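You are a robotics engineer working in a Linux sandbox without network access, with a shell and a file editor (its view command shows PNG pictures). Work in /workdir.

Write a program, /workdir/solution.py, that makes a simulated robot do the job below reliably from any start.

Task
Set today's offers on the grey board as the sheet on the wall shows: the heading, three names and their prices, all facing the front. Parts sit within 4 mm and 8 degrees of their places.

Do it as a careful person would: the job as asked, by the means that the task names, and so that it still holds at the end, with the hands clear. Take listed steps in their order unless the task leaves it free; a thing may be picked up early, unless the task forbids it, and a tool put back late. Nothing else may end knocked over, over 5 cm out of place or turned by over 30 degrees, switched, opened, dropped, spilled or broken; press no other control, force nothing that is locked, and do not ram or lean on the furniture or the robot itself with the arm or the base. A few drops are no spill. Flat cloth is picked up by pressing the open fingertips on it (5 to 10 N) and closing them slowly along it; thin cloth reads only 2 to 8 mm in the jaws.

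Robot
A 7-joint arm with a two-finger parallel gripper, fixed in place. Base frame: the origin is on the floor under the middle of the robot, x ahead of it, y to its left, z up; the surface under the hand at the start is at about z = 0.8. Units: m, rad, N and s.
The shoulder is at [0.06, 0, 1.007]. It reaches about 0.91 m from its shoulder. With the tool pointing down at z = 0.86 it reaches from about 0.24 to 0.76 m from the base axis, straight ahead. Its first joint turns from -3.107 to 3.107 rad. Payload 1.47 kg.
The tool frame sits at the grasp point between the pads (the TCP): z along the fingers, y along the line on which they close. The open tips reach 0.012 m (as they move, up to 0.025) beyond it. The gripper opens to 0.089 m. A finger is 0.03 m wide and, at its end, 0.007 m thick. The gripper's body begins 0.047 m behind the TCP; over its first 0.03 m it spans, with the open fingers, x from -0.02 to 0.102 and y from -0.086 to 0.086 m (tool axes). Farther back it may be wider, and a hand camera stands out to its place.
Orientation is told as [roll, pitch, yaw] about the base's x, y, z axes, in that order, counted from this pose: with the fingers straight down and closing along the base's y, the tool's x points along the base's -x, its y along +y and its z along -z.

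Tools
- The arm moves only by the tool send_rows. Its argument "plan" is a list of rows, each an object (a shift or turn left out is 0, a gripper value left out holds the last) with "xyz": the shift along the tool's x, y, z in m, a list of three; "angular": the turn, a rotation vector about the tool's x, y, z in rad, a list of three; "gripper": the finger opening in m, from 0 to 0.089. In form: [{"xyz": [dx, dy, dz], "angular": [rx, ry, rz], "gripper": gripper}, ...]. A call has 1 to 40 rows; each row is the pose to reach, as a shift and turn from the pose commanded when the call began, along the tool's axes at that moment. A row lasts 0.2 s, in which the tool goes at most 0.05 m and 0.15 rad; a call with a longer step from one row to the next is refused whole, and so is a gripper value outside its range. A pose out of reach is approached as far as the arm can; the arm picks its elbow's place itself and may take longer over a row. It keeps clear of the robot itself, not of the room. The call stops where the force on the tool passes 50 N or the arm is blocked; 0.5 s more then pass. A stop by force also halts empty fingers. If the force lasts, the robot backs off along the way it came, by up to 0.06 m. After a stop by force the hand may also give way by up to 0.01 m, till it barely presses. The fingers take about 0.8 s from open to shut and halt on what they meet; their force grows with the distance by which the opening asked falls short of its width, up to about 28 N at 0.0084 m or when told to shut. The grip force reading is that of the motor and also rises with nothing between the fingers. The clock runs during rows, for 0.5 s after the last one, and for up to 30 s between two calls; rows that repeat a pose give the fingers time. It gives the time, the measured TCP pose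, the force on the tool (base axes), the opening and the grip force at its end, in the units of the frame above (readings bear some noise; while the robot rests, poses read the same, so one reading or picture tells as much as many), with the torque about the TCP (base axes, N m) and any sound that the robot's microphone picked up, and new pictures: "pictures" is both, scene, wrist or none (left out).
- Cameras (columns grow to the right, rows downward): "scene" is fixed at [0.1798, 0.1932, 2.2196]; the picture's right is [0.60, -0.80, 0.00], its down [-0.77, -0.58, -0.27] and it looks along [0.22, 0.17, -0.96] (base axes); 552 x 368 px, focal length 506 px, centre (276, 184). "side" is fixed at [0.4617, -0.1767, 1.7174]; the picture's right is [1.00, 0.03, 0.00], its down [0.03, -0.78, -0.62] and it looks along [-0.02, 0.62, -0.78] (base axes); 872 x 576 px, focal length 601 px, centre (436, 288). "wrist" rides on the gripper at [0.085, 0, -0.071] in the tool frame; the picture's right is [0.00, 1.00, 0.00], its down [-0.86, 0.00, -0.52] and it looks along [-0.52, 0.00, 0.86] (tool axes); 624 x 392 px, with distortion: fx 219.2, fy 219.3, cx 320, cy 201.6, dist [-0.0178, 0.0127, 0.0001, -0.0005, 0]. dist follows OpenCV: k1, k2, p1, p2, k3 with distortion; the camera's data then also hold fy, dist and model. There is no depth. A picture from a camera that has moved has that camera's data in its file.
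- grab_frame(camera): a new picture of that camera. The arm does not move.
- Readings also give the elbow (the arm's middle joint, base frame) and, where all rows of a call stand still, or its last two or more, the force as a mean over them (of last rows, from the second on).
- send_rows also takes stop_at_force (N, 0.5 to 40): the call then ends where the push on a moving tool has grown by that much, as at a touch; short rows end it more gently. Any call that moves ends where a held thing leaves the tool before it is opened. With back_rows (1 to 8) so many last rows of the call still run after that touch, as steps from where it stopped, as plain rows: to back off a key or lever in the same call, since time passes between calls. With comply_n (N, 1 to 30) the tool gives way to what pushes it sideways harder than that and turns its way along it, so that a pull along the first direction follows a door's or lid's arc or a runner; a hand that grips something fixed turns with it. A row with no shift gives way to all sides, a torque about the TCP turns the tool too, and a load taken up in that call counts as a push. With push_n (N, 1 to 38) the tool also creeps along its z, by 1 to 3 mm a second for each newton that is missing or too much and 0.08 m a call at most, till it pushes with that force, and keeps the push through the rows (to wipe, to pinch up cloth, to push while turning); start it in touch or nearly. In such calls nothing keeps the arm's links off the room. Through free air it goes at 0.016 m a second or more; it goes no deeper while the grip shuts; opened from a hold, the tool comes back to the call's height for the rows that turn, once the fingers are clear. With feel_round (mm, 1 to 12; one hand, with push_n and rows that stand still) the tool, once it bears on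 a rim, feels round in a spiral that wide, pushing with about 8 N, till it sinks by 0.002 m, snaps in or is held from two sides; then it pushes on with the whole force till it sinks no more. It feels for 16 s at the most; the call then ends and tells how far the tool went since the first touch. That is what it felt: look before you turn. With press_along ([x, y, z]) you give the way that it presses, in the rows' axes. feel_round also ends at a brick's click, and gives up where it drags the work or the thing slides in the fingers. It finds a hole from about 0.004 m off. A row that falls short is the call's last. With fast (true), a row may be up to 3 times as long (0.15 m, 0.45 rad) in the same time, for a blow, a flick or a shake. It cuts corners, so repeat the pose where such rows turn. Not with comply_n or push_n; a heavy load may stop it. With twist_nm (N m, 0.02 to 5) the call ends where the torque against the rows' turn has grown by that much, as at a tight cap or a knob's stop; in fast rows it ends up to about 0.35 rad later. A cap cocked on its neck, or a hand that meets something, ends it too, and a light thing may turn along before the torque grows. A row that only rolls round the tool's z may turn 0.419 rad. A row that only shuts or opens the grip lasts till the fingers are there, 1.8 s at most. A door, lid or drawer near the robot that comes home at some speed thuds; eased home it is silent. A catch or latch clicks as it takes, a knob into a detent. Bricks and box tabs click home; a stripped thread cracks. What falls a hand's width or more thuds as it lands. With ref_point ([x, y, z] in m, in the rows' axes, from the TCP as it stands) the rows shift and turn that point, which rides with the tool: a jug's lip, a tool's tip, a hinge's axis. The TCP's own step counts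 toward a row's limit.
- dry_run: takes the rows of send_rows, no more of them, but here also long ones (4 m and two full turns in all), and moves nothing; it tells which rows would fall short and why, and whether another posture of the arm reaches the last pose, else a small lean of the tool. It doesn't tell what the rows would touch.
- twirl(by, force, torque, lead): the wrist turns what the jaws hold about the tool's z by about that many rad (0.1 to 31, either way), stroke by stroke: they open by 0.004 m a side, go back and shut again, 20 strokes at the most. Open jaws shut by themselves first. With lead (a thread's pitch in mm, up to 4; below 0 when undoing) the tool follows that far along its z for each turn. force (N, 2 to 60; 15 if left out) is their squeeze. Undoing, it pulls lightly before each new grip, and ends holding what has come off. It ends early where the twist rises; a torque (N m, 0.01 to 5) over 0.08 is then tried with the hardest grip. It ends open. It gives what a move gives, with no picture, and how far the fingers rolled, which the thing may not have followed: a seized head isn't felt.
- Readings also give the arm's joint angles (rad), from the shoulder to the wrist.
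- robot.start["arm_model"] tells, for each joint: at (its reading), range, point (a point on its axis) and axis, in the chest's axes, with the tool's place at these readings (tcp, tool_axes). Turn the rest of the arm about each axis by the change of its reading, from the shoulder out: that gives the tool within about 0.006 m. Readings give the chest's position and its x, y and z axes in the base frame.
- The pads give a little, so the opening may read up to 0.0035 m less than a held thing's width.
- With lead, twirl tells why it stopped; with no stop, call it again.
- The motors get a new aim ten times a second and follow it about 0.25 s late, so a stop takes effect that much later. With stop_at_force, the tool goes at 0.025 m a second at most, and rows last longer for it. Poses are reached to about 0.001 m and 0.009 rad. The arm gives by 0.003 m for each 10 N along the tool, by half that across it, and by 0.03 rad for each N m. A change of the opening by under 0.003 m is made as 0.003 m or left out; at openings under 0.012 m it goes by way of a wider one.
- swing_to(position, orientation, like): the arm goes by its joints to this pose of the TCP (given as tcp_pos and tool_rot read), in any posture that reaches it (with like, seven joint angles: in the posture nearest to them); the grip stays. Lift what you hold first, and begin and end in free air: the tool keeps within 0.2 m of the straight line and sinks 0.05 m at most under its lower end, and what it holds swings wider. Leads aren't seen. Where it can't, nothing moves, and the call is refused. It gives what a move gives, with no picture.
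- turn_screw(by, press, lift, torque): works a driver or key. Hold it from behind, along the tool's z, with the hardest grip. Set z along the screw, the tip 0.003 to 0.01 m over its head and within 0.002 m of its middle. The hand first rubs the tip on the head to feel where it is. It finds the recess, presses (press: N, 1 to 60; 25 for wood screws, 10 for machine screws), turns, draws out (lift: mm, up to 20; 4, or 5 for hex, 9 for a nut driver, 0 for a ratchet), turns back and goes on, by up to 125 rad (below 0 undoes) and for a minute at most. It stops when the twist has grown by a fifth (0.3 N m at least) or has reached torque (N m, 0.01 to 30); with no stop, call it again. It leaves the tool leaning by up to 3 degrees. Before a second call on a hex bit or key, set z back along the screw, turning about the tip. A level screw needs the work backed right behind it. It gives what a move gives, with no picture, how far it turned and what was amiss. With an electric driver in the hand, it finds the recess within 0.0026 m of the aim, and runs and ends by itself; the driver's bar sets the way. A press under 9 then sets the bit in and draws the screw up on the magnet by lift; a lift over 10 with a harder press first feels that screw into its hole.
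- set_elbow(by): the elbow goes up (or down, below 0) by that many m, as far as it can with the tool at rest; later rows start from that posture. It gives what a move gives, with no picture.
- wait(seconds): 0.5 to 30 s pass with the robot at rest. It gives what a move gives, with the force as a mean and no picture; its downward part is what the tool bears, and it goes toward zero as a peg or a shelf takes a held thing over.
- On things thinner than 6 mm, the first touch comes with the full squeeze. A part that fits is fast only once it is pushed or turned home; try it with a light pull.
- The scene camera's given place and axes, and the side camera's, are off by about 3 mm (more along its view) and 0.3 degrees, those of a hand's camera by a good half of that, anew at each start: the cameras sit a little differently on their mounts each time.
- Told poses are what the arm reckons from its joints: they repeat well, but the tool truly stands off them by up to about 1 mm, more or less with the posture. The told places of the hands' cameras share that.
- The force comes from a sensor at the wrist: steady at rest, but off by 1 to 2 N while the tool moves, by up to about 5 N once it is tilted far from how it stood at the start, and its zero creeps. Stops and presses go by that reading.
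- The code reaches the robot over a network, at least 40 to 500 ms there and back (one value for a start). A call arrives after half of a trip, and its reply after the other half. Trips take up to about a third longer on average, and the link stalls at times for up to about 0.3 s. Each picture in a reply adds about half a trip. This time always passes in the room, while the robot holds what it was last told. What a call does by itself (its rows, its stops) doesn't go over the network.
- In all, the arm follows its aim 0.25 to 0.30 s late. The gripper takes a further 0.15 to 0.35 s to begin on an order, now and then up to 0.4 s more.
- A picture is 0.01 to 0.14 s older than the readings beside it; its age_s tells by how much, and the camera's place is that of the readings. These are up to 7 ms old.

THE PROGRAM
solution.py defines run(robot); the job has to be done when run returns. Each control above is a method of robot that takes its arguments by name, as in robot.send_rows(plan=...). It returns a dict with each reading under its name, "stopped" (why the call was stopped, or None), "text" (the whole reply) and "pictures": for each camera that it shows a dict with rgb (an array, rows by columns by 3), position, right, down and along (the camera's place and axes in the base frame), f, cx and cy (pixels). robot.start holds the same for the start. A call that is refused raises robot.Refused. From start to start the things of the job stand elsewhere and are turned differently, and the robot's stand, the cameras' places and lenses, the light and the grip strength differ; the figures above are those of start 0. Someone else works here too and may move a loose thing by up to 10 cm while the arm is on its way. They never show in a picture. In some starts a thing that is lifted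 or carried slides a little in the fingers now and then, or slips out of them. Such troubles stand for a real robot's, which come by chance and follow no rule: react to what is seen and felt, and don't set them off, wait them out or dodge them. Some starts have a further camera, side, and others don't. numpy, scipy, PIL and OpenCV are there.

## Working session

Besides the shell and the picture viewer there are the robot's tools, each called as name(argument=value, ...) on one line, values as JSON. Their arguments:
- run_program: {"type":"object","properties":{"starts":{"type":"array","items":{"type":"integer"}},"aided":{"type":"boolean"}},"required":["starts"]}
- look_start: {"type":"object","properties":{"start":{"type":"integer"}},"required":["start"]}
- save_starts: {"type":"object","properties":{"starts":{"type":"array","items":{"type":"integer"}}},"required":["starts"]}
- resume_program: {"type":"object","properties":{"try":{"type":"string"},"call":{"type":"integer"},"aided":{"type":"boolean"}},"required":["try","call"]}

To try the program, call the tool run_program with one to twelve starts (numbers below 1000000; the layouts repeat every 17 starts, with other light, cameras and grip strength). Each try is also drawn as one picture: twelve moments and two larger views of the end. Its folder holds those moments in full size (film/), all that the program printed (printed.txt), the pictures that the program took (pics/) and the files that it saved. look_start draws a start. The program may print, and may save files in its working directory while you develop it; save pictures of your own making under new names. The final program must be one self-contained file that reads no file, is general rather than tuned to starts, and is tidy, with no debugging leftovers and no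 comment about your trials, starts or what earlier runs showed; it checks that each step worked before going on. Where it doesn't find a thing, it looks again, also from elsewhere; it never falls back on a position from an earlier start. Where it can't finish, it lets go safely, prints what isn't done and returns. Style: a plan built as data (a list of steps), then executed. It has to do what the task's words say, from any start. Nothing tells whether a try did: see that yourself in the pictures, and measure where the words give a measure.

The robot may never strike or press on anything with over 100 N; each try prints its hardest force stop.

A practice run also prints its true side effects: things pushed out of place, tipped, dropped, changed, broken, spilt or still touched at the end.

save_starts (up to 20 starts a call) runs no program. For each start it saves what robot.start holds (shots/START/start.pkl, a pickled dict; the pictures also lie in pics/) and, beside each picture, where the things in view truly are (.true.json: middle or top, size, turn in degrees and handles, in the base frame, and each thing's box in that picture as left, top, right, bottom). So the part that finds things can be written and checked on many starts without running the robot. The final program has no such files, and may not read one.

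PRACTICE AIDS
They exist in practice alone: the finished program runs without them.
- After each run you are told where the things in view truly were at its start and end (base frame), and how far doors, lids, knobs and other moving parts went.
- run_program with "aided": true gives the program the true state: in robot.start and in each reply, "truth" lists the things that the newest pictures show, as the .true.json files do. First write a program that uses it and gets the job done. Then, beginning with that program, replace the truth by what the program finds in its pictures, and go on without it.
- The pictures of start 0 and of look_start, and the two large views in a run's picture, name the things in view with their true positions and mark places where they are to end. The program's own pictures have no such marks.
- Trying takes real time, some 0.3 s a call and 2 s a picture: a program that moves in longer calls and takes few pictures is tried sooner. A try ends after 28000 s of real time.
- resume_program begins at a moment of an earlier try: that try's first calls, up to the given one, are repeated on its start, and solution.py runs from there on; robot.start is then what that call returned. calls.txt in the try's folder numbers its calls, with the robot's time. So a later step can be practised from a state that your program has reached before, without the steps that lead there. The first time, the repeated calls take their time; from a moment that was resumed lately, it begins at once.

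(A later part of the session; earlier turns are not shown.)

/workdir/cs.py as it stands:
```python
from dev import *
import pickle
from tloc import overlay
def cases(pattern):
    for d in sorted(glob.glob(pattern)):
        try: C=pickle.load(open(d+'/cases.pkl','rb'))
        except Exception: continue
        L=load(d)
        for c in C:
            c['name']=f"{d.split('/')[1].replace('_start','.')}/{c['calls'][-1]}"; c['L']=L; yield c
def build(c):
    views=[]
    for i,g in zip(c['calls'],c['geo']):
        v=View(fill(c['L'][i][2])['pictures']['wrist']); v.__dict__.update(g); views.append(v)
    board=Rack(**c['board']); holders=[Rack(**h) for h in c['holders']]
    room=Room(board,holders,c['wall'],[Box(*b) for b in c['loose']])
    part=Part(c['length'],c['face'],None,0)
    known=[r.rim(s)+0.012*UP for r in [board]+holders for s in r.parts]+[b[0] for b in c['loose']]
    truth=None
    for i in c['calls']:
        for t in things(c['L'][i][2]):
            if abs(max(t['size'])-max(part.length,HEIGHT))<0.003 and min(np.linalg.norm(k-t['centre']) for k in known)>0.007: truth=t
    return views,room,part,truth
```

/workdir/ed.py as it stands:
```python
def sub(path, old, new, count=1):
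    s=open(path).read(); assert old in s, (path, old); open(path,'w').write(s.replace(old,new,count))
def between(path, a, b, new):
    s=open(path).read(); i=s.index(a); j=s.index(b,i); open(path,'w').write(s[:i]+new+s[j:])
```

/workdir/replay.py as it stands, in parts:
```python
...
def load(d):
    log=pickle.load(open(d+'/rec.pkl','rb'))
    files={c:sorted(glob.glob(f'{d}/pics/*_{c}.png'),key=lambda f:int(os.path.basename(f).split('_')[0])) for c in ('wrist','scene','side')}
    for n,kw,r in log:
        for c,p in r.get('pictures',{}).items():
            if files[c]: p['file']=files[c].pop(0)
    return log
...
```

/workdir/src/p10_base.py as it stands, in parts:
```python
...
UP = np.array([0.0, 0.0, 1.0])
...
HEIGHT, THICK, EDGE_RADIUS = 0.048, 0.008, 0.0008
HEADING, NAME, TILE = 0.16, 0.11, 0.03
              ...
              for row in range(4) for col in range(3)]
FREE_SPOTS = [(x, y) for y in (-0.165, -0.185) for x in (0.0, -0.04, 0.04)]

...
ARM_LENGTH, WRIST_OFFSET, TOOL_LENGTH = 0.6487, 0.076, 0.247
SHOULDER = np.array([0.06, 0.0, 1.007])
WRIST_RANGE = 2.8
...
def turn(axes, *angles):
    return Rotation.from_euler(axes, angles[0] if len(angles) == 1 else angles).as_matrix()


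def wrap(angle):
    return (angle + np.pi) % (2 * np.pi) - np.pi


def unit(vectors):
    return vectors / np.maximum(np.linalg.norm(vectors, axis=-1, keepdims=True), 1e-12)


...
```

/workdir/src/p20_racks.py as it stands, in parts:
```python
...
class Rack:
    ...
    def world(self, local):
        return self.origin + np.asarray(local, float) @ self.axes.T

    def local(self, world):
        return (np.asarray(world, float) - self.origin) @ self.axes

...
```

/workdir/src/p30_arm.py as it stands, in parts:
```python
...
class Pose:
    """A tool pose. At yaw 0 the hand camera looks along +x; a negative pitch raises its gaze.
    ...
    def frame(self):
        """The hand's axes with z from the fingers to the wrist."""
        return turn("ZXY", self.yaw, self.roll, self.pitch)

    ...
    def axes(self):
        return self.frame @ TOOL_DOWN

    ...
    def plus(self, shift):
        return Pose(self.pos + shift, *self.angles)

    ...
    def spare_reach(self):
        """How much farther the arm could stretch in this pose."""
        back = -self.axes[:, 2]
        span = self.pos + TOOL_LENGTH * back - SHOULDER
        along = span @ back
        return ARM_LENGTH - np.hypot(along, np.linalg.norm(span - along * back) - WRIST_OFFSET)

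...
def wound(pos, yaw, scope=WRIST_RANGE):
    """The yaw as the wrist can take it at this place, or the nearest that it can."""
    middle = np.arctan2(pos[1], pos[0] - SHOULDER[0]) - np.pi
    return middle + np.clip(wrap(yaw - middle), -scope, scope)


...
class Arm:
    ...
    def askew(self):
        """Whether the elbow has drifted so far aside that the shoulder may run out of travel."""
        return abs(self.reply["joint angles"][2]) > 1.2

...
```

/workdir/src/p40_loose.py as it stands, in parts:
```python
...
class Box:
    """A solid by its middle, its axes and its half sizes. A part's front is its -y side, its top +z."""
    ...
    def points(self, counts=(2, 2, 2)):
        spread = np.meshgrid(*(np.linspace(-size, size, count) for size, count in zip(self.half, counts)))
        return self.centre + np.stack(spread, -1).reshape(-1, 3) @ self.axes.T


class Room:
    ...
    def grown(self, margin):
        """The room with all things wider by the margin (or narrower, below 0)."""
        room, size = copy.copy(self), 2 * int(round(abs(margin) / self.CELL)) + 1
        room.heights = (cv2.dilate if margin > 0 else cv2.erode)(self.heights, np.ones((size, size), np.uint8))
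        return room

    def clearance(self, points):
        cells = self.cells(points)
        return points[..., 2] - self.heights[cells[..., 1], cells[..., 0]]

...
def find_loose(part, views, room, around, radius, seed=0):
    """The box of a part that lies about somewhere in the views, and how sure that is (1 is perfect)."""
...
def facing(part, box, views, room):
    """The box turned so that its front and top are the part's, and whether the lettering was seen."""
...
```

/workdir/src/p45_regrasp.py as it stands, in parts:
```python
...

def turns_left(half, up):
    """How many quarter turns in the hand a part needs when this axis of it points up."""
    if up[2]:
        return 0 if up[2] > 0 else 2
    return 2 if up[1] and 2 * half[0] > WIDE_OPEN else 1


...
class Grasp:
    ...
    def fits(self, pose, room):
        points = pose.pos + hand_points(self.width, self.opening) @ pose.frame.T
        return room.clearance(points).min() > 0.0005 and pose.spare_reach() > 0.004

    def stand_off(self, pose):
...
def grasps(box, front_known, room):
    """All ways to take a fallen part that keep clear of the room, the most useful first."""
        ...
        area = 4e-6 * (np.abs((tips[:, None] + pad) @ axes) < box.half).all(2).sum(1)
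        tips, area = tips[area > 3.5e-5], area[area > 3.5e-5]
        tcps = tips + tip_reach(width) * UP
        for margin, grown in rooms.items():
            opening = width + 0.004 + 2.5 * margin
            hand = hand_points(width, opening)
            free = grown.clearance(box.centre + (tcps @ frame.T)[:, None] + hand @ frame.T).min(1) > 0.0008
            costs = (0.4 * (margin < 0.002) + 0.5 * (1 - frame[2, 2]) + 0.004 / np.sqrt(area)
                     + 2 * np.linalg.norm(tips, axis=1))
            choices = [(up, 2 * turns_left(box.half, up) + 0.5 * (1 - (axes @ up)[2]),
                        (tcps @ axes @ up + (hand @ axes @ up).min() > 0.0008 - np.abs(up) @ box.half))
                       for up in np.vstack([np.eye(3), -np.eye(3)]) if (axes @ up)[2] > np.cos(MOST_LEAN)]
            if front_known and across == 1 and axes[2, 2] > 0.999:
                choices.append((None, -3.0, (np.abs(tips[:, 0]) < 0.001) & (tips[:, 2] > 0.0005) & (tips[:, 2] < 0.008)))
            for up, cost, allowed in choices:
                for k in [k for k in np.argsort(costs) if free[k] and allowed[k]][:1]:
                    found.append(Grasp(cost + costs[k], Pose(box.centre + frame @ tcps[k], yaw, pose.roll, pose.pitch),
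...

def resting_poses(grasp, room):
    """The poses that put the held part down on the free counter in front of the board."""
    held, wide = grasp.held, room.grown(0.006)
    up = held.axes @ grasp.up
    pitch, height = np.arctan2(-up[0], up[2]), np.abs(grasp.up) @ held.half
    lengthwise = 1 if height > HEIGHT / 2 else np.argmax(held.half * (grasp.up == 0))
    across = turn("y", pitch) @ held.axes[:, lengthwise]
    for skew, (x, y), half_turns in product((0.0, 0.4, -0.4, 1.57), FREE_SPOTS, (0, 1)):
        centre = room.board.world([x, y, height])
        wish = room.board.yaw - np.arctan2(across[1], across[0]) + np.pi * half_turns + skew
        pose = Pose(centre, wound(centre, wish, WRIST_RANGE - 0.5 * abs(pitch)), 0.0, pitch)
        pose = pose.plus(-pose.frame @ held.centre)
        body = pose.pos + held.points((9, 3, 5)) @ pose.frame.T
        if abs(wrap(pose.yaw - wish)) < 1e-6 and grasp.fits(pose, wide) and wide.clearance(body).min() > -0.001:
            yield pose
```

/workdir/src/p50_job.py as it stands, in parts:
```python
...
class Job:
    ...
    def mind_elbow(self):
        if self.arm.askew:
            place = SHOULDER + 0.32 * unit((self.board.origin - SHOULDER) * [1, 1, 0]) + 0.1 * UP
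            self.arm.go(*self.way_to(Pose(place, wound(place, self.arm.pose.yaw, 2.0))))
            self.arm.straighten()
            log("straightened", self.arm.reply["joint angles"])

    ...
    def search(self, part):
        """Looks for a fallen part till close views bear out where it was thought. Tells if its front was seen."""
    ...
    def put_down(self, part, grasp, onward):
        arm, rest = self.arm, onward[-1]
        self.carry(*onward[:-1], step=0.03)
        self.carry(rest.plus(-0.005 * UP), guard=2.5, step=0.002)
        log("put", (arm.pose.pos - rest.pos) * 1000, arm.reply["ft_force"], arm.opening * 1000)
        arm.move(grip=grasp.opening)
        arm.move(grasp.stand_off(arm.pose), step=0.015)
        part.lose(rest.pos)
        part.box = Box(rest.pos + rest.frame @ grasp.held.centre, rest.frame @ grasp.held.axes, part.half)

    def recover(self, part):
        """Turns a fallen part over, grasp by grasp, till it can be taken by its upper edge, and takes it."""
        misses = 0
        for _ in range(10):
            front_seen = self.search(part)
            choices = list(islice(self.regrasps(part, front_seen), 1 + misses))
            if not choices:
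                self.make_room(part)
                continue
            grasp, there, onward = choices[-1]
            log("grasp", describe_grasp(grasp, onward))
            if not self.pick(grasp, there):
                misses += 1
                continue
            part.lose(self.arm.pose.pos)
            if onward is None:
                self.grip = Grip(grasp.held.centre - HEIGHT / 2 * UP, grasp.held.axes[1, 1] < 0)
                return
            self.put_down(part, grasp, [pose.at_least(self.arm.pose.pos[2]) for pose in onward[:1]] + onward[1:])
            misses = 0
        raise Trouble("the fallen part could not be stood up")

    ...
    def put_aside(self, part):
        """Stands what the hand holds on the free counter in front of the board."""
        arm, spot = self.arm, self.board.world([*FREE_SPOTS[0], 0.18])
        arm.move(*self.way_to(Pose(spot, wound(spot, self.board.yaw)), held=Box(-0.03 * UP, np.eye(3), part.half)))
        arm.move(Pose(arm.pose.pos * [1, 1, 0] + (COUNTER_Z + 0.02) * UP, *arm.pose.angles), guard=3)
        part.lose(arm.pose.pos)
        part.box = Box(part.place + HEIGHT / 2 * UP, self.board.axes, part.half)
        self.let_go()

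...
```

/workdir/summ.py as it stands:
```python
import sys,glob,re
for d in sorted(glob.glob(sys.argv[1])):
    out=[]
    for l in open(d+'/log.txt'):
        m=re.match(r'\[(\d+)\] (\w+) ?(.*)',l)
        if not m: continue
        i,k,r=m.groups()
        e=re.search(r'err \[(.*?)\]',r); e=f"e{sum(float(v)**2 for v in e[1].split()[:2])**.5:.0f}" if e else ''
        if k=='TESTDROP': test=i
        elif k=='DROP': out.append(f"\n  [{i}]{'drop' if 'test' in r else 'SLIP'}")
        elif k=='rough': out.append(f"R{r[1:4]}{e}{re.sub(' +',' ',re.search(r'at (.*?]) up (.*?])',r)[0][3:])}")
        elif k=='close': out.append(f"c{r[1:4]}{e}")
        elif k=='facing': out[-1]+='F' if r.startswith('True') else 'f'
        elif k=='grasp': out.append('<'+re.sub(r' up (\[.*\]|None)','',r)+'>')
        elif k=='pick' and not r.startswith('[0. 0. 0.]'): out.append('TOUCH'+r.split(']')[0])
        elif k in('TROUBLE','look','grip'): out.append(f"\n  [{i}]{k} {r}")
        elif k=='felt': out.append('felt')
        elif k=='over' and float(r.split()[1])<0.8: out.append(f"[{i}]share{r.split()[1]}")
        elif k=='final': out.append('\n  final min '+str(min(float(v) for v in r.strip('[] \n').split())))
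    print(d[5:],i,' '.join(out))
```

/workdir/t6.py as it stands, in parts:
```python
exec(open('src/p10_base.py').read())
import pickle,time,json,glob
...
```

run_program(starts=[2,4,9,16,8], aided=true)

```text
start 2: the program ran to its end; ended at 1185 s after 344 calls; force stops 0; side effects: none; picture: runs/013_start2/film.png
truly, at the start (base frame, m): heading plate middle [0.392, 0.591, 0.83], turned -54.0 degrees; noodle name plate middle [0.308, 0.53, 0.83], turned -54.0 degrees; number seven tile middle [0.574, 0.162, 0.83], turned -47.0 degrees; number eight tile middle [0.526, 0.117, 0.83], turned -47.0 degrees; number zero tile middle [0.569, 0.07, 0.83], turned -47.0 degrees; salt name plate middle [0.224, 0.468, 0.83], turned -54.0 degrees; number eight tile middle [0.665, 0.161, 0.83], turned -47.0 degrees; number two tile middle [0.709, 0.115, 0.83], turned -47.0 degrees; number five tile middle [0.613, 0.024, 0.83], turned -47.0 degrees; vinegar name plate middle [0.35, 0.56, 0.83], turned -54.0 degrees; number seven tile middle [0.713, 0.206, 0.83], turned -47.0 degrees; number four tile middle [0.669, 0.253, 0.83], turned -47.0 degrees; number zero tile middle [0.622, 0.208, 0.83], turned -47.0 degrees; polenta name plate middle [0.266, 0.499, 0.83], turned -54.0 degrees; name plate holder middle [0.308, 0.53, 0.809], turned -54.0 degrees; offers board middle [0.504, 0.362, 0.851], turned -45.0 degrees
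truly, at the end (base frame, m): heading plate middle [0.562, 0.421, 0.914], turned -45.0 degrees; noodle name plate middle [0.484, 0.422, 0.888], turned -45.0 degrees; number seven tile middle [0.461, 0.289, 0.836], turned -45.0 degrees; number eight tile middle [0.5, 0.327, 0.862], turned -45.0 degrees; number zero tile middle [0.511, 0.239, 0.836], turned -45.0 degrees; salt name plate middle [0.445, 0.383, 0.862], turned -45.0 degrees; number eight tile middle [0.564, 0.342, 0.888], turned -45.0 degrees; number two tile middle [0.525, 0.303, 0.862], turned -45.0 degrees; number five tile middle [0.55, 0.278, 0.862], turned -45.0 degrees; vinegar name plate middle [0.406, 0.344, 0.836], turned -45.0 degrees; number seven tile middle [0.538, 0.367, 0.888], turned -45.0 degrees; number four tile middle [0.486, 0.264, 0.836], turned -45.0 degrees; number zero tile middle [0.588, 0.317, 0.888], turned -45.0 degrees; offers board middle [0.504, 0.362, 0.851], turned -45.0 degrees; number three tile middle [0.617, 0.115, 0.83], turned -47.0 degrees; polenta name plate middle [0.266, 0.499, 0.83], turned -54.0 degrees
real s 1419 cpu 146

start 4: the program ran to its end; ended at 639 s after 222 calls; force stops 0; side effects: none; picture: runs/013_start4/film.png
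truly, at the start (base frame, m): heading plate middle [0.454, 0.54, 0.83], turned -42.0 degrees; noodle name plate middle [0.385, 0.463, 0.83], turned -42.0 degrees; number seven tile middle [0.672, 0.121, 0.83], turned -55.0 degrees; number eight tile middle [0.617, 0.084, 0.83], turned -55.0 degrees; number zero tile middle [0.653, 0.031, 0.83], turned -55.0 degrees; salt name plate middle [0.315, 0.385, 0.83], turned -42.0 degrees; number eight tile middle [0.762, 0.106, 0.83], turned -55.0 degrees; number two tile middle [0.799, 0.053, 0.83], turned -55.0 degrees; number five tile middle [0.69, -0.022, 0.83], turned -55.0 degrees; vinegar name plate middle [0.419, 0.502, 0.83], turned -42.0 degrees; number seven tile middle [0.817, 0.143, 0.83], turned -55.0 degrees; number four tile middle [0.78, 0.196, 0.83], turned -55.0 degrees; number zero tile middle [0.726, 0.159, 0.83], turned -55.0 degrees
truly, at the end (base frame, m): heading plate middle [0.632, 0.35, 0.914], turned -45.0 degrees; noodle name plate middle [0.554, 0.351, 0.888], turned -45.0 degrees; number seven tile middle [0.61, 0.296, 0.888], turned -45.0 degrees; number eight tile middle [0.635, 0.271, 0.888], turned -46.0 degrees; number zero tile middle [0.581, 0.169, 0.836], turned -45.0 degrees; salt name plate middle [0.516, 0.312, 0.862], turned -45.0 degrees; number eight tile middle [0.571, 0.256, 0.862], turned -45.0 degrees; number two tile middle [0.596, 0.232, 0.862], turned -45.0 degrees; number five tile middle [0.62, 0.207, 0.862], turned -45.0 degrees; vinegar name plate middle [0.477, 0.273, 0.836], turned -45.0 degrees; number seven tile middle [0.532, 0.218, 0.836], turned -45.0 degrees; number four tile middle [0.556, 0.193, 0.836], turned -44.0 degrees; number zero tile middle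 [0.659, 0.247, 0.888], turned -45.0 degrees; offers board middle [0.575, 0.292, 0.851], turned -45.0 degrees; number three tile middle [0.708, 0.068, 0.83], turned -55.0 degrees; polenta name plate middle [0.35, 0.424, 0.83], turned -42.0 degrees
real s 818 cpu 71

start 9: the program ran to its end; ended at 1066 s after 288 calls; force stops 0; side effects: none; picture: runs/013_start9/film.png
truly, at the start (base frame, m): heading plate middle [0.449, 0.574, 0.83], turned -49.0 degrees; noodle name plate middle [0.37, 0.506, 0.83], turned -49.0 degrees; number seven tile middle [0.66, 0.163, 0.83], turned -46.0 degrees; number eight tile middle [0.613, 0.117, 0.83], turned -46.0 degrees; number zero tile middle [0.657, 0.071, 0.83], turned -46.0 degrees; salt name plate middle [0.291, 0.439, 0.83], turned -49.0 degrees; number eight tile middle [0.752, 0.163, 0.83], turned -46.0 degrees; number two tile middle [0.797, 0.117, 0.83], turned -46.0 degrees; number five tile middle [0.702, 0.025, 0.83], turned -46.0 degrees; vinegar name plate middle [0.409, 0.54, 0.83], turned -49.0 degrees; number seven tile middle [0.8, 0.209, 0.83], turned -46.0 degrees; number four tile middle [0.755, 0.255, 0.83], turned -46.0 degrees; number zero tile middle [0.708, 0.209, 0.83], turned -46.0 degrees; polenta name plate middle [0.33, 0.472, 0.83], turned -49.0 degrees; name plate holder middle [0.37, 0.506, 0.809], turned -49.0 degrees
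truly, at the end (base frame, m): heading plate middle [0.633, 0.421, 0.914], turned -45.0 degrees; noodle name plate middle [0.554, 0.422, 0.888], turned -45.0 degrees; number seven tile middle [0.532, 0.289, 0.836], turned -45.0 degrees; number eight tile middle [0.635, 0.342, 0.888], turned -45.0 degrees; number zero tile middle [0.581, 0.239, 0.836], turned -45.0 degrees; salt name plate middle [0.515, 0.383, 0.862], turned -45.0 degrees; number eight tile middle [0.571, 0.327, 0.862], turned -45.0 degrees; number two tile middle [0.596, 0.302, 0.862], turned -45.0 degrees; number five tile middle [0.62, 0.278, 0.862], turned -45.0 degrees; vinegar name plate middle [0.476, 0.344, 0.836], turned -45.0 degrees; number seven tile middle [0.784, 0.383, 0.804], turned 44.0 degrees; number four tile middle [0.557, 0.264, 0.836], turned -45.0 degrees; number zero tile middle [0.68, 0.279, 0.824], turned -120.0 degrees; offers board middle [0.575, 0.362, 0.851], turned -45.0 degrees; polenta name plate middle [0.33, 0.472, 0.83], turned -49.0 degrees; name plate holder middle [0.37, 0.506, 0.809], turned -49.0 degrees
Not done: set digit 1 of price 1 (the fallen part lies where the fingers cannot get at it).
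Not done: set digit 3 of price 1 (the fallen part lies where the fingers cannot get at it).
Not done: set digit 1 of price 1 anew (the fallen part lies where the fingers cannot get at it).
Not done: set digit 3 of price 1 anew (the fallen part lies where the fingers cannot get at it).
Not done: make the board agree with the sheet (not right: digit 1 of price 1, digit 3 of price 1).
real s 1295 cpu 170

start 16: the program ran to its end; ended at 2044 s after 660 calls; force stops 0; side effects: offer tile2 on the floor; picture: runs/013_start16/film.png
truly, at the start (base frame, m): heading plate middle [0.389, 0.499, 0.83], turned -35.0 degrees; noodle name plate middle [0.329, 0.413, 0.83], turned -35.0 degrees; number seven tile middle [0.631, 0.067, 0.83], turned -39.0 degrees; number eight tile middle [0.589, 0.015, 0.83], turned -39.0 degrees; number zero tile middle [0.639, -0.025, 0.83], turned -39.0 degrees; salt name plate middle [0.27, 0.328, 0.83], turned -35.0 degrees; number eight tile middle [0.722, 0.078, 0.83], turned -39.0 degrees; number two tile middle [0.772, 0.039, 0.83], turned -39.0 degrees; number five tile middle [0.689, -0.065, 0.83], turned -39.0 degrees; vinegar name plate middle [0.359, 0.456, 0.83], turned -35.0 degrees; number seven tile middle [0.763, 0.13, 0.83], turned -39.0 degrees; number four tile middle [0.713, 0.17, 0.83], turned -39.0 degrees; number zero tile middle [0.672, 0.118, 0.83], turned -39.0 degrees; polenta name plate middle [0.3, 0.371, 0.83], turned -35.0 degrees; name plate holder middle [0.329, 0.413, 0.809], turned -35.0 degrees
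truly, at the end (base frame, m): heading plate middle [0.562, 0.28, 0.914], turned -45.0 degrees; noodle name plate middle [0.484, 0.28, 0.888], turned -45.0 degrees; number seven tile middle [0.622, 0.031, 0.83], turned -36.0 degrees; number eight tile middle [0.564, 0.2, 0.888], turned -45.0 degrees; number zero tile middle [0.549, 0.137, 0.862], turned -45.0 degrees; salt name plate middle [0.445, 0.241, 0.862], turned -45.0 degrees; number eight tile middle [0.5, 0.186, 0.862], turned -45.0 degrees; number two tile middle [0.525, 0.162, 0.862], turned -45.0 degrees; number five tile middle [0.258, -0.079, 0.004], turned -51.0 degrees; vinegar name plate middle [0.406, 0.202, 0.836], turned -45.0 degrees; number seven tile middle [0.539, 0.225, 0.888], turned -45.0 degrees; number four tile middle [0.699, 0.139, 0.83], turned -36.0 degrees; number zero tile middle [0.661, 0.085, 0.83], turned -36.0 degrees; offers board middle [0.504, 0.221, 0.851], turned -45.0 degrees; number three tile middle [0.674, -0.007, 0.83], turned -38.0 degrees; number tile holder middle [0.693, 0.02, 0.809], turned -36.0 degrees
truly, parts that move: left stock cupboard door turns from 0 (shut) to 108 (open) degrees: 0 at the start, 0 to 0 on the way, 0 at the end
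Not done: set digit 3 of price 1 (the arm did not get through (it fell short)).
cut off by the test harness
real s 2480 cpu 300

start 8: the program ran to its end; ended at 980 s after 336 calls; force stops 0; side effects: none; picture: runs/013_start8/film.png
truly, at the start (base frame, m): heading plate middle [0.358, 0.633, 0.83], turned -55.0 degrees; noodle name plate middle [0.274, 0.573, 0.83], turned -55.0 degrees; number seven tile middle [0.577, 0.22, 0.83], turned -38.0 degrees; number eight tile middle [0.536, 0.168, 0.83], turned -38.0 degrees; number zero tile middle [0.587, 0.129, 0.83], turned -38.0 degrees; salt name plate middle [0.189, 0.512, 0.83], turned -55.0 degrees; number eight tile middle [0.668, 0.233, 0.83], turned -38.0 degrees; number two tile middle [0.718, 0.194, 0.83], turned -38.0 degrees; number five tile middle [0.637, 0.09, 0.83], turned -38.0 degrees; vinegar name plate middle [0.316, 0.603, 0.83], turned -55.0 degrees; number seven tile middle [0.708, 0.285, 0.83], turned -38.0 degrees; number four tile middle [0.658, 0.325, 0.83], turned -38.0 degrees; number zero tile middle [0.617, 0.272, 0.83], turned -38.0 degrees; polenta name plate middle [0.231, 0.543, 0.83], turned -55.0 degrees; name plate holder middle [0.274, 0.573, 0.809], turned -55.0 degrees; offers board middle [0.468, 0.398, 0.851], turned -45.0 degrees
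truly, at the end (base frame, m): heading plate middle [0.527, 0.456, 0.914], turned -45.0 degrees; noodle name plate middle [0.448, 0.457, 0.888], turned -45.0 degrees; number seven tile middle [0.426, 0.324, 0.836], turned -45.0 degrees; number eight tile middle [0.528, 0.377, 0.888], turned -45.0 degrees; number zero tile middle [0.553, 0.353, 0.888], turned -45.0 degrees; salt name plate middle [0.409, 0.418, 0.862], turned -45.0 degrees; number eight tile middle [0.465, 0.363, 0.862], turned -45.0 degrees; number two tile middle [0.489, 0.338, 0.862], turned -45.0 degrees; number five tile middle [0.514, 0.313, 0.862], turned -45.0 degrees; vinegar name plate middle [0.371, 0.378, 0.836], turned -45.0 degrees; number seven tile middle [0.504, 0.402, 0.888], turned -45.0 degrees; number four tile middle [0.45, 0.299, 0.836], turned -45.0 degrees; number zero tile middle [0.475, 0.274, 0.836], turned -45.0 degrees; offers board middle [0.468, 0.398, 0.851], turned -45.0 degrees; polenta name plate middle [0.232, 0.544, 0.83], turned -55.0 degrees; number three tile middle [0.627, 0.183, 0.83], turned -38.0 degrees
real s 1164 cpu 122
```

```bash
cd /workdir && python3 summ.py 'runs/013_*' | cut -c1-520
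```

```text
013_start16 658 
  [63]SLIP R.53e1[254 91 29] up [ 0.91 -0.02 0.41] c.54e1F <w8 m4 r-1 p11 >p-15> c.30e0F <w8 m4 r0 p45 >p-45> c.27e1F <w8 m4 r-0 p-0> 
  [121]drop R.49e1[105 -11 65] up [-0.49 0.81 0.32] c.64e0F <w48 m4 r-17 p1 >p-30> c.40e1F <w30 m4 r-0 p-0 >p0> c.35e1F <w30 m4 r0 p-37 >p52> 
  [200]look failed c.35e0f <w8 m4 r-0 p-0 >p0> c.33e1F <w8 m4 r0 p-0> 
  [234]drop R.66e0[253 -83 22] up [-0. 1. 0.] c.74e1F <w48 m4 r-0 p0 >p-0> c.37e1F <w30 m4 r-0 p-37 >p53> 
  [273]look failed c.28e1F <w8 m4 r0 p-0> 
  [279]TROUBLE 6 the arm did not get through (it fell short) 
  [281]look failed c.28e1F <w8 m4 r0 p0> 
  [287]TROUBLE 6 the arm did not get through (it fell short) 
  [289]look failed c.26e2F <w8 m4 r0 p0> 
  [295]TROUBLE 6 the arm did not get through (it fell short) 
  [296]TROUBLE 7 the arm did not get through (it fell short) felt 
  [324]drop R.62e1[ 59 -63 28] up [-0. 1. -0.] c.62e1f <w48 m4 r-0 p0 >p0> c.36e1f <w48 m4 r0 p-0 >p-0> c.35e1f <w48 m4 r0 p0 >p-0> c.35e1f <w48 m4 r0 p-0 >p-0> c.36e1f <w48 m4 r0 p-0 >p-0> c.33e1f <w48 m4 r0 p0 >p-0> c.39e1f <w30 m1 r-0 p-37 >p52> 
  [430]TROUBLE 9 the arm did not get through (it fell short) c.22e0 c.21e3f <w48 m4 r4 p5 >p-0> c.21e3 c.22e3f c.22e3f c.23e3f <w30 m4 r0 p7 >p8> c.36e1f <w30 m4 r-0 p-37 >p52> c.34e1f <w30 m4 r0 p-0 >p-0> c.35e0F <w8 m4 r-0 p0 >p0> c.39e0F <w8 m4 r0 p-45 >p45> c.33e1F <w8 m4 r-0 p0 >p0> c.31e0F <w8 m4 r0 p-38 >p52> 
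  [643]TROUBLE 9 the fallen part could not be stood up c.31e1F <w8 m4 r-0 p-0>
013_start2 342 
  [49]drop R.73e1[-203 -21 22] up [-0. 1. -0.] c.76e1f <w48 m4 r0 p37 >p-52> TOUCH[1.284 0.211 8.326 c.61e1 c.61e1f <w48 m4 r-0 p45 >p-45> c.55e1F <w8 m4 r-0 p45 >p-45> c.51e1F <w8 m4 r-0 p-0> 
  [124]drop R.69e1[244 49 22] up [ 0. 1. -0.] c.63e1F <w48 m4 r0 p0 >p0> c.36e1F <w30 m4 r-0 p52 >p-38> c.25e1F <w8 m4 r0 p0> 
  [199]drop R.44e1[ 22 -10 59] up [-0.08 0.93 0.36] c.59e1F <w30 m1 r1 p5 >p-15> c.36e1F <w30 m4 r-0 p52 >p-38> c.20e1F <w8 m4 r0 p0> felt felt 
  [269]drop R.65e0[ 237 -115 42] up [-0. 0. 1.] c.74e0F <w8 m4 r-0 p0 >p-0> c.31e1F <w8 m4 r0 p-0> felt felt 
  final min 0.927
013_start4 220 
  [43]drop R.61e0[-164 -73 45] up [-0.09 -0. 1. ] c.62e1F <w8 m4 r-0 p-4> 
  [68]drop R.62e1[-108 -52 48] up [ 0. -0. 1.] c.56e1F <w8 m4 r0 p0 >p-0> c.56e0F <w8 m4 r0 p-0> 
  [126]drop R.39e1[92 27 88] up [0. 0. 1.] c.41e1F <w8 m4 r0 p0> felt felt 
  final min 0.954
013_start8 335 
  [46]drop R.56e2[-219 -90 43] up [0.02 0.36 0.93] c.57e2F <w8 m4 r-20 p1 >p0> c.52e1F <w8 m4 r0 p-0> 
  [124]drop R.79e2[185 -28 22] up [0. 1. 0.] c.80e1F <w30 m4 r-0 p-0 >p0> c.40e2F <w30 m4 r0 p-37 >p52> c.34e2F <w8 m4 r-0 p0> 
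  [201]drop R.35e3[ 196 -195 13] up [-0.11 0.94 -0.31] c.43e2f <w30 m4 r0 p53 >p-38> 
  [218]SLIP R.43e3[ -1 -160 4] up [0. 1. 0.] c.43e3f <w30 m1 r-0 p53 >p-37> c.26e1F <w8 m4 r-0 p52 >p-38> c.26e1F <w8 m4 r0 p-38 >p52> c.29e2F <w8 m4 r-0 p0> felt 
  final min 0.933
013_start9 286 
  [49]drop R.53e2[-76 -75 48] up [-0. -0. 1.] c.49e2F <w8 m4 r0 p0> 
  [81]drop R.25e3[133 161 4] up [-0. 1. 0.] c.28e3f c.31e3f c.30e2f 
  [113]TROUBLE 4 the fallen part lies where the fingers cannot get at it c.29e2f 
  [118]TROUBLE 4 the fallen part lies where the fingers cannot get at it c.28e3f 
  [123]TROUBLE 4 the fallen part lies where the fingers cannot get at it 
  [139]drop R.23e3[133 16 25] up [-0.02 -0.22 0.97] c.34e2F 
  [148]TROUBLE 6 the fallen part lies where the fingers cannot get at it c.35e2F 
  [153]TROUBLE 6 the fallen part lies where the fingers cannot get at it c.34e3F 
  [158]TROUBLE 6 the fallen part lies where the fingers cannot get at it felt felt 
  final min 0.28 c.30e2f c.28e3f c.29e2f 
  [259]TROUBLE 4 the fallen part lies where the fingers cannot get at it c.36e2f 
  [264]TROUBLE 4 the fallen part lies where the fingers cannot get at it c.30e3f 
  [269]TROUBLE 4 the fallen part lies where the fingers cannot get at it c.31e2F 
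  [274]TROUBLE 6 the fallen part lies where the fingers cannot get at it c.31e2F 
  [279]TROUBLE 6 the fallen part lies where the fingers cannot get at it c.30e2F 
  [284]TROUBLE 6 the fallen part lies where the fingers cannot get at it 
  final min 0.329
```

```bash
cd /workdir && python3 - <<'E'
import pickle,numpy as np
np.set_printoptions(precision=2,suppress=True,linewidth=200)
L=pickle.load(open('runs/013_start16/rec.pkl','rb'))
for i in list(range(198,201))+list(range(276,283))+[295,296,297]+list(range(426,434)):
    n,k,r=L[i]
    if n=='dry_run': print(i,'dry',r.get('text','')[:150]); continue
    print(i,n,len(k.get('plan',[])),np.array(r['tcp_pos']),np.array(r['tool_rot']),np.array(r['joint angles']),round(r['opening'],3),[l[:130] for l in r['text'].split('\n') if 'reach' in l or 'stopped' in l])
for i in range(330,365):
    n,k,r=L[i]
    if n=='dry_run': print(i,'dry',len(k['plan']),r.get('text',r.get('refused'))[:190])
E
```

```text
198 send_rows 22 [0.39 0.11 0.9 ] [-0.   -0.01 -2.  ] [-1.68 -0.85  1.48  2.13 -2.25 -1.28  1.41] 0.089 []
199 send_rows 22 [0.39 0.1  0.9 ] [-0.    0.    2.71] [-1.73 -1.05  1.39  2.16 -2.1  -1.43  2.81] 0.089 []
200 send_rows 22 [0.39 0.1  0.99] [-0.    0.    2.46] [-1.77 -1.07  1.2   2.01 -2.18 -1.65  3.06] 0.089 ['out of reach, approached as far as the arm can: row 7 (row 7: joint 6, 7 at its end (1 is at the shoulder); short by 0.002 m and 0']
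276 send_rows 22 [0.39 0.1  0.9 ] [ 0.   -0.    1.14] [ 2.32 -0.42 -1.77  2.09  2.66 -1.02 -0.34] 0.089 []
277 dry every row is in reach
278 send_rows 25 [0.39 0.1  0.99] [-0.    0.   -2.28] [ 2.3  -0.92 -1.26  2.    2.28 -1.54 -2.75] 0.022 []
279 send_rows 15 [0.39 0.1  0.99] [-0.    0.   -1.86] [ 2.36 -1.07 -1.19  2.02  2.19 -1.65 -3.06] 0.022 ['out of reach, approached as far as the arm can: row 4 (row 4: joint 6, 7 at its end (1 is at the shoulder); short by 0.001 m and 0']
280 send_rows 1 [0.39 0.1  0.99] [-0.    0.   -1.86] [ 2.36 -1.07 -1.19  2.02  2.19 -1.65 -3.06] 0.022 []
281 send_rows 19 [0.38 0.1  0.99] [ 0.   -0.   -1.85] [ 2.36 -1.07 -1.19  2.03  2.18 -1.65 -3.06] 0.089 ['out of reach, approached as far as the arm can: row 3 (row 3: joint 6, 7 at its end (1 is at the shoulder); short by 0.001 m and 0']
282 send_rows 8 [0.39 0.11 0.9 ] [ 0.    0.   -2.01] [ 2.35 -1.08 -1.37  2.17  2.08 -1.45 -2.88] 0.089 []
295 send_rows 15 [0.39 0.1  0.99] [-0.    0.   -1.86] [ 2.36 -1.07 -1.2   2.02  2.18 -1.65 -3.06] 0.022 ['out of reach, approached as far as the arm can: row 4 (row 4: joint 6, 7 at its end (1 is at the shoulder); short by 0.001 m and 0']
296 send_rows 23 [0.59 0.05 0.99] [-0.    0.01  3.03] [ 3.06 -0.98 -2.43  0.61  2.57 -1.67 -2.73] 0.025 ['out of reach, approached as far as the arm can: row 13 (row 13: joint 1, 6 at its end (1 is at the shoulder); short by 0.023 m and']
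297 send_rows 10 [0.35 0.14 1.11] [0.   0.01 3.03] [ 2.07 -0.23 -1.36  1.67  2.92 -1.51 -2.3 ] 0.025 []
426 send_rows 22 [0.42 0.05 0.84] [-0.   -0.66  2.77] [-0.17  0.32  0.18  2.04  0.18  1.41  0.3 ] 0.037 []
427 send_rows 1 [0.42 0.05 0.83] [-0.   -0.66  2.77] [-0.16  0.34  0.17  2.04  0.18  1.38  0.3 ] 0.037 []
428 send_rows 1 [0.42 0.05 0.83] [-0.   -0.66  2.77] [-0.16  0.34  0.18  2.04  0.18  1.38  0.3 ] 0.03 []
429 send_rows 4 [0.42 0.05 0.84] [-0.   -0.66  2.77] [-0.16  0.32  0.18  2.04  0.19  1.41  0.3 ] 0.03 []
430 send_rows 26 [0.35 0.07 0.91] [-0.01  0.85 -2.36] [ 0.58 -1.44 -1.4   3.15 -1.14  0.61 -0.35] 0.03 ["out of reach, approached as far as the arm can: row 24 (row 24: the arm would meet the robot's body; short by 0.0 m and 0.07 rad)"]
431 send_rows 22 [0.39 0.1  0.98] [ 0.    0.   -0.78] [ 1.66 -1.02 -0.98  2.36 -0.79  1.53 -1.32] 0.03 []
432 send_rows 5 [0.39 0.1  0.9 ] [ 0.    0.   -0.79] [ 1.67 -1.03 -1.17  2.51 -0.94  1.35 -1.28] 0.03 ["stopped in row 3: the force on the tool changed by as much as was asked; the commanded pose now lies on the row's line, as far alo"]
433 send_rows 1 [0.39 0.1  0.9 ] [ 0.    0.   -0.79] [ 1.67 -1.03 -1.17  2.51 -0.94  1.35 -1.28] 0.042 []
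334 dry 9 every row is in reach
348 dry 15 would fall short: row 5, 6, 7, 8, 9, 10, 11 (row 5: joint 2, 7 at its end (1 is at the shoulder); short by 0.003 m and 1.414 rad; another posture of the arm reaches the last pose)
349 dry 15 would fall short: row 5, 6, 7, 8, 9, 10, 11, 12, 13, 14, 15 (row 5: joint 2, 7 at its end (1 is at the shoulder); short by 0.003 m and 1.414 rad; another posture of the arm reaches the last 
350 dry 15 would fall short: row 5, 6, 7, 8, 9, 10, 11 (row 5: joint 2, 7 at its end (1 is at the shoulder); short by 0.003 m and 1.414 rad; another posture of the arm reaches the last pose)
351 dry 12 every row is in reach
```

```bash
cd /workdir && python3 - <<'E'
import pickle,numpy as np
np.set_printoptions(precision=2,suppress=True,linewidth=200)
L=pickle.load(open('runs/013_start16/rec.pkl','rb'))
for i,(n,k,r) in enumerate(L):
    if n=='swing_to': print(i,np.array(L[i-1][2]['joint angles']),'like',np.array(k['like']),'->',np.array(r.get('joint angles',[])),r.get('refused','')[:200])
for i in list(range(191,198))+list(range(267,276)):
    n,k,r=L[i]
    if 'tcp_pos' in r: print(i,n,np.array(r['tcp_pos']),np.array(r['tool_rot']),np.array(r['joint angles']))
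last=None
for i,(n,k,r) in enumerate(L):
    for t in r.get('truth') or []:
        if 'five' in t['name'] and i>420 and (last is None or np.linalg.norm(np.array(t['centre'])-last)>0.004): last=np.array(t['centre']); print(i,t['centre'],t['tilt'],end='; ')
E
grep -E "^\[(6[2-5].)\]" runs/013_start16/log.txt | cut -c1-130
```

```text
213 [-1.25 -0.38  1.31  1.68 -2.78 -1.56  0.81] like [ 0.46 -0.3   0.    1.9   0.    1.45 -1.9 ] -> [ 0.49 -0.53 -0.01  2.13 -0.01  1.54 -1.88] 
298 [ 2.07 -0.23 -1.36  1.67  2.92 -1.51 -2.3 ] like [ 0.46 -0.3   0.    1.9   0.    1.45  0.57] -> [ 0.34 -0.54  0.09  2.14  0.04  1.53  0.53] 
478 [ 1.36 -0.69 -0.59  2.1  -0.36  1.63  1.53] like [ 0.46 -0.3   0.    1.9   0.    1.45  1.13] -> [ 0.44 -0.52  0.02  2.12  0.01  1.55  1.12] 
191 send_rows [0.37 0.09 0.86] [-0.    0.65 -2.36] [ 0.9  -0.97 -1.38  3.04 -1.28  0.34 -0.04]
192 send_rows [0.37 0.09 0.85] [-0.01  0.92 -2.36] [ 1.   -1.1  -1.91  2.97 -1.98  0.13  0.18]
193 send_rows [0.37 0.09 0.84] [-0.01  0.92 -2.36] [ 1.02 -1.15 -1.96  2.96 -2.04  0.17  0.19]
194 send_rows [0.37 0.09 0.84] [-0.01  0.92 -2.37] [ 1.02 -1.15 -1.96  2.96 -2.04  0.17  0.19]
195 send_rows [0.37 0.09 0.88] [-0.01  0.92 -2.37] [ 0.94 -0.62 -1.62  2.99 -1.74 -0.29  0.26]
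196 send_rows [0.37 0.09 0.99] [-0.    0.92 -2.35] [ 0.28 -0.52 -0.69  2.71 -2.22 -0.67  1.25]
197 send_rows [0.38 0.11 0.9 ] [ 0.   -0.   -0.43] [-1.7  -0.42  1.75  2.09 -2.65 -1.02  0.23]
267 send_rows [0.37 0.09 0.86] [-0.01  0.66 -2.35] [ 0.41 -0.59 -0.19  3.05  1.16  0.26 -1.64]
268 send_rows [0.37 0.09 0.85] [-0.    0.92 -2.35] [-0.01 -0.47  0.04  3.05  1.86  0.63 -2.44]
269 send_rows [0.37 0.09 0.84] [-0.    0.92 -2.35] [-0.02 -0.42  0.04  3.04  1.91  0.64 -2.5 ]
270 send_rows [0.37 0.09 0.84] [-0.    0.92 -2.35] [-0.02 -0.42  0.04  3.04  1.91  0.64 -2.5 ]
271 send_rows [0.37 0.09 0.88] [-0.01  0.92 -2.35] [ 1.11 -1.09 -0.97  2.98  1.77 -0.3  -2.58]
272 send_rows [0.37 0.09 0.99] [-0.    0.92 -2.35] [ 1.32 -1.3  -0.74  2.73  2.13 -0.74 -2.75]
273 send_rows [0.37 0.09 0.99] [ 0.01  0.   -1.83] [ 2.3  -1.09 -1.15  2.1   2.19 -1.65 -3.06]
274 send_rows [0.39 0.11 0.9 ] [ 0.   -0.01 -2.  ] [ 2.36 -1.09 -1.37  2.16  2.08 -1.46 -2.88]
275 send_rows [0.39 0.1  0.9 ] [0.   0.   2.71] [ 2.3  -0.63 -1.61  2.09  2.44 -1.13 -1.68]
421 [0.402, 0.061, 0.804] 90; 429 [0.401, 0.061, 0.816] 90; 430 [0.373, 0.089, 0.89] 4; 431 [0.387, 0.105, 0.946] 52; 432 [0.388, 0.104, 0.866] 59; 433 [0.377, 0.105, 0.852] 90; 434 [0.257, -0.081, 0.005] 88; [621] grasp w8 m4 r-0 p0 up [1. 0. 0.] >p0
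[623] pick [0. 0. 0.] [-0.5, 1.7, 1.0]
[624] closed 8.100 [-0.6, 1.6, 0.7]
[627] put [ 0.643 -0.441 -0.514] [-0.5, 1.6, 1.1] 8.100
[634] close 0.317 at [ -40 -185   15] up [ 1.  0. -0.] err [-0.2  0.3  0.2] tilt 90
[634] facing True at [ -40 -185   15] up [ 1.  0. -0.] err [-0.2  0.3  0.2] tilt 90
[635] grasp w8 m4 r0 p-38 up [0. 0. 1.] >p52
[637] pick [0. 0. 0.] [-0.1, 1.6, 1.2]
[638] closed 8.100 [-0.2, 1.6, 0.9]
[641] put [-0.092 -0.834  0.016] [-0.9, 1.5, 1.5] 8.100
[643] TROUBLE 9 the fallen part could not be stood up
[648] close 0.310 at [ -40 -165   24] up [-0.  0.  1.] err [-0.8  0.   0.2] tilt 0
[648] facing True at [ -40 -165   24] up [-0.  0.  1.] err [-0.8  0.   0.2] tilt 0
[650] grasp w8 m4 r-0 p-0 up None
[652] pick [0. 0. 0.] [-0.6, 1.2, 1.4]
[653] closed 8.100 [-0.6, 1.0, 1.4]
[657] over 9 0.992 [-0.396 -0.456 -0.031] grip [ 0.1    0.314 -0.089] [-0.115 -0.002  0.107]
[658] depth 11.930 [-0.4, 1.0, 1.8]
```

```bash
cd /workdir && export OMP_NUM_THREADS=1; python3 - <<'E'
from ed import *
J='src/p50_job.py'; R='src/p45_regrasp.py'
sub('src/p10_base.py','for x in (0.0, -0.04, 0.04)]','for x in (0.0, -0.04, 0.04, -0.08, 0.08)]')
sub('src/p30_arm.py','''        """Whether the elbow has drifted so far aside that the shoulder may run out of travel."""
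        return abs(self.reply["joint angles"][2]) > 1.2''','''        """Whether the elbow or the wrist has drifted so far round that a joint may run out of travel."""
        joints = self.reply["joint angles"]
        return abs(joints[2]) > 1.2 or abs(joints[4]) > 1.5''')
sub(R,'''def turns_left(half, up):''','''def cramp(place, back):
    """How cramped the arm is with the TCP here and the wrist in this direction from it: 0 is easy, 1 too much."""
    return max(0.0, 0.35 - np.linalg.norm(place + TOOL_LENGTH * back - SHOULDER)) / 0.1


def turns_left(half, up):''')
sub(R,'''        return room.clearance(points).min() > 0.0005 and pose.spare_reach() > 0.004
''','''        in_reach = pose.spare_reach() > 0.004 and cramp(pose.pos, pose.frame[:, 2]) < 1
        return in_reach and room.clearance(points).min() > 0.0005

    def part_at(self, pose):
        return Box(pose.pos + pose.frame @ self.held.centre, pose.frame @ self.held.axes, self.held.half)
''')
sub(R,'''                     + 2 * np.linalg.norm(tips, axis=1))''','''                     + 2 * np.linalg.norm(tips, axis=1) + 0.5 * cramp(box.centre, frame[:, 2]))''')
s=open(R).read(); s=s[:s.index('def resting_poses')]+'''def resting_poses(grasp, room):
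    """The poses that put the held part down on the free counter so that the next grasp gets it further."""
    held, board, wide = grasp.held, room.board, room.grown(0.006)
    up, turns = held.axes @ grasp.up, turns_left(held.half, grasp.up)
    pitch, height = np.arctan2(-up[0], up[2]), np.abs(grasp.up) @ held.half
    across = turn("y", pitch) @ held.axes[:, np.abs(grasp.up).argmin()]
    found = []
    for wish in board.yaw - np.arctan2(across[1], across[0]) + np.radians(np.arange(0, 360, 30)):
        for rank, (x, y) in enumerate(FREE_SPOTS):
            centre = board.world([x, y, height])
            pose = Pose(centre, wound(centre, wish, WRIST_RANGE - 0.5 * abs(pitch)), 0.0, pitch)
            pose = pose.plus(-pose.frame @ held.centre)
            box = grasp.part_at(pose)
            if abs(wrap(pose.yaw - wish)) < 1e-6 and grasp.fits(pose, wide) \\
                    and wide.clearance(box.points((9, 3, 5))).min() > -0.001:
                next_ups = ([box.axes[:, 0]], [box.axes[:, 2]], [box.axes[:, 0], -box.axes[:, 0]])[turns]
                next_cost = min(bool(turns) * cramp(centre, unit(way + UP)) + 0.2 * (way @ board.axes[:, 1]) ** 2
                                for way in next_ups)
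                found.append((cramp(pose.pos, pose.frame[:, 2]) + next_cost + 0.03 * rank
                              + 0.02 * abs(pose.yaw - grasp.pose.yaw), pose))
                break
    for _, pose in sorted(found, key=lambda entry: entry[0])[:5]:
        after = next(grasps(grasp.part_at(pose), True, room), None)
        if after and (after.up is None or turns_left(held.half, after.up) < turns):
            yield pose
'''
open(R,'w').write(s)
sub(J,'''        part.box = Box(rest.pos + rest.frame @ grasp.held.centre, rest.frame @ grasp.held.axes, part.half)
''','''        part.box = grasp.part_at(rest)
''')
sub(J,'''            front_seen = self.search(part)
''','''            front_seen = self.search(part)
            self.mind_elbow()
''')
sub(J,'''        arm, spot = self.arm, self.board.world([*FREE_SPOTS[0], 0.18])
''','''        arm, room = self.arm, self.room().grown(0.03)
        spot = max((self.board.world([x, y, 0.18]) for x, y in FREE_SPOTS), key=room.clearance)
''')
E
cat > tchain.py <<'E'
from cs import *
def desc(g): return f"w{g.width*1000:.0f}m{g.margin*1000:.0f} r{np.degrees(g.pose.roll):.0f} p{np.degrees(g.pose.pitch):.0f} c{cramp(g.pose.pos,g.pose.frame[:,2]):.1f}"
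def chain(box,room):
    t=time.time(); s=f"{np.round(room.board.local(box.centre)*1000).astype(int)} up{np.round(box.axes[2],1)}:"
    for n in range(6):
        for g in islice(grasps(box,True,room),60):
            put=None if g.up is None else next(resting_poses(g,room),None)
            if g.up is None or put: break
        else: s+=' STUCK'; break
        s+=' | '+desc(g)
        if g.up is None: s+=' done'; break
        box=g.part_at(put)
        s+=f" >p{np.degrees(put.pitch):.0f} y{np.degrees(put.yaw-room.board.yaw):.0f} c{cramp(put.pos,put.frame[:,2]):.1f}"
    return s+f' {time.time()-t:.0f}s'
if __name__=='__main__':
  for c in cases(sys.argv[1]):
    if c['name'].split('/')[1] in sys.argv[2:]:
        views,room,part,truth=build(c); part.box=Box(*c['prior']) if c['prior'] else None
        box,m=find_loose(part,views,room,c['around'],c['radius']); box,_=facing(part,box,views,room)
        print(c['name'],chain(box,room),flush=True)
        if c['name'].endswith('.16/130'):
            for L in (NAME,HEADING):
                print(chain(Box(room.board.world([0,-0.16,0.004]),room.board.axes@turn('x',np.pi/2),np.array([L,THICK,HEIGHT])/2),room))
E
grep -E "close" runs/013_start16/log.txt | cut -d']' -f1 | head -9 | tr '\n' ' '; grep -E "close|slid" runs/013_start9/log.txt | sed -n 3,12p | cut -c1-90
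```

```text
[72 [79 [89 [93 [103 [108 [130 [137 [147 [73] slid [ -0. -90.   0.] None
[90] close 0.284 at [133 163   4] up [-0.  1.  0.] err [-2.5 -0.3 -0.5] tilt 90
[94] slid [ 20. -90.   0.] None
[101] close 0.316 at [133 163   4] up [0. 1. 0.] err [-2.6 -0.  -0.5] tilt 90
[106] slid [ 40. -90.   0.] None
[113] close 0.301 at [133 163   4] up [-0.  1.  0.] err [-2.2 -0.  -0.5] tilt 90
[118] close 0.290 at [133 163   4] up [-0.  1.  0.] err [-2.1 -0.2 -0.5] tilt 90
[123] close 0.282 at [133 160   4] up [-0.  1.  0.] err [-2.3 -2.5 -0.5] tilt 90
[148] close 0.340 at [134  16  24] up [-0.01 -0.25  0.97] err [-1.8  0.3 -0.2] tilt 165
[153] close 0.359 at [133  16  24] up [-0.   -0.22 -0.97] err [-2.   0.3 -0.5] tilt 165
```

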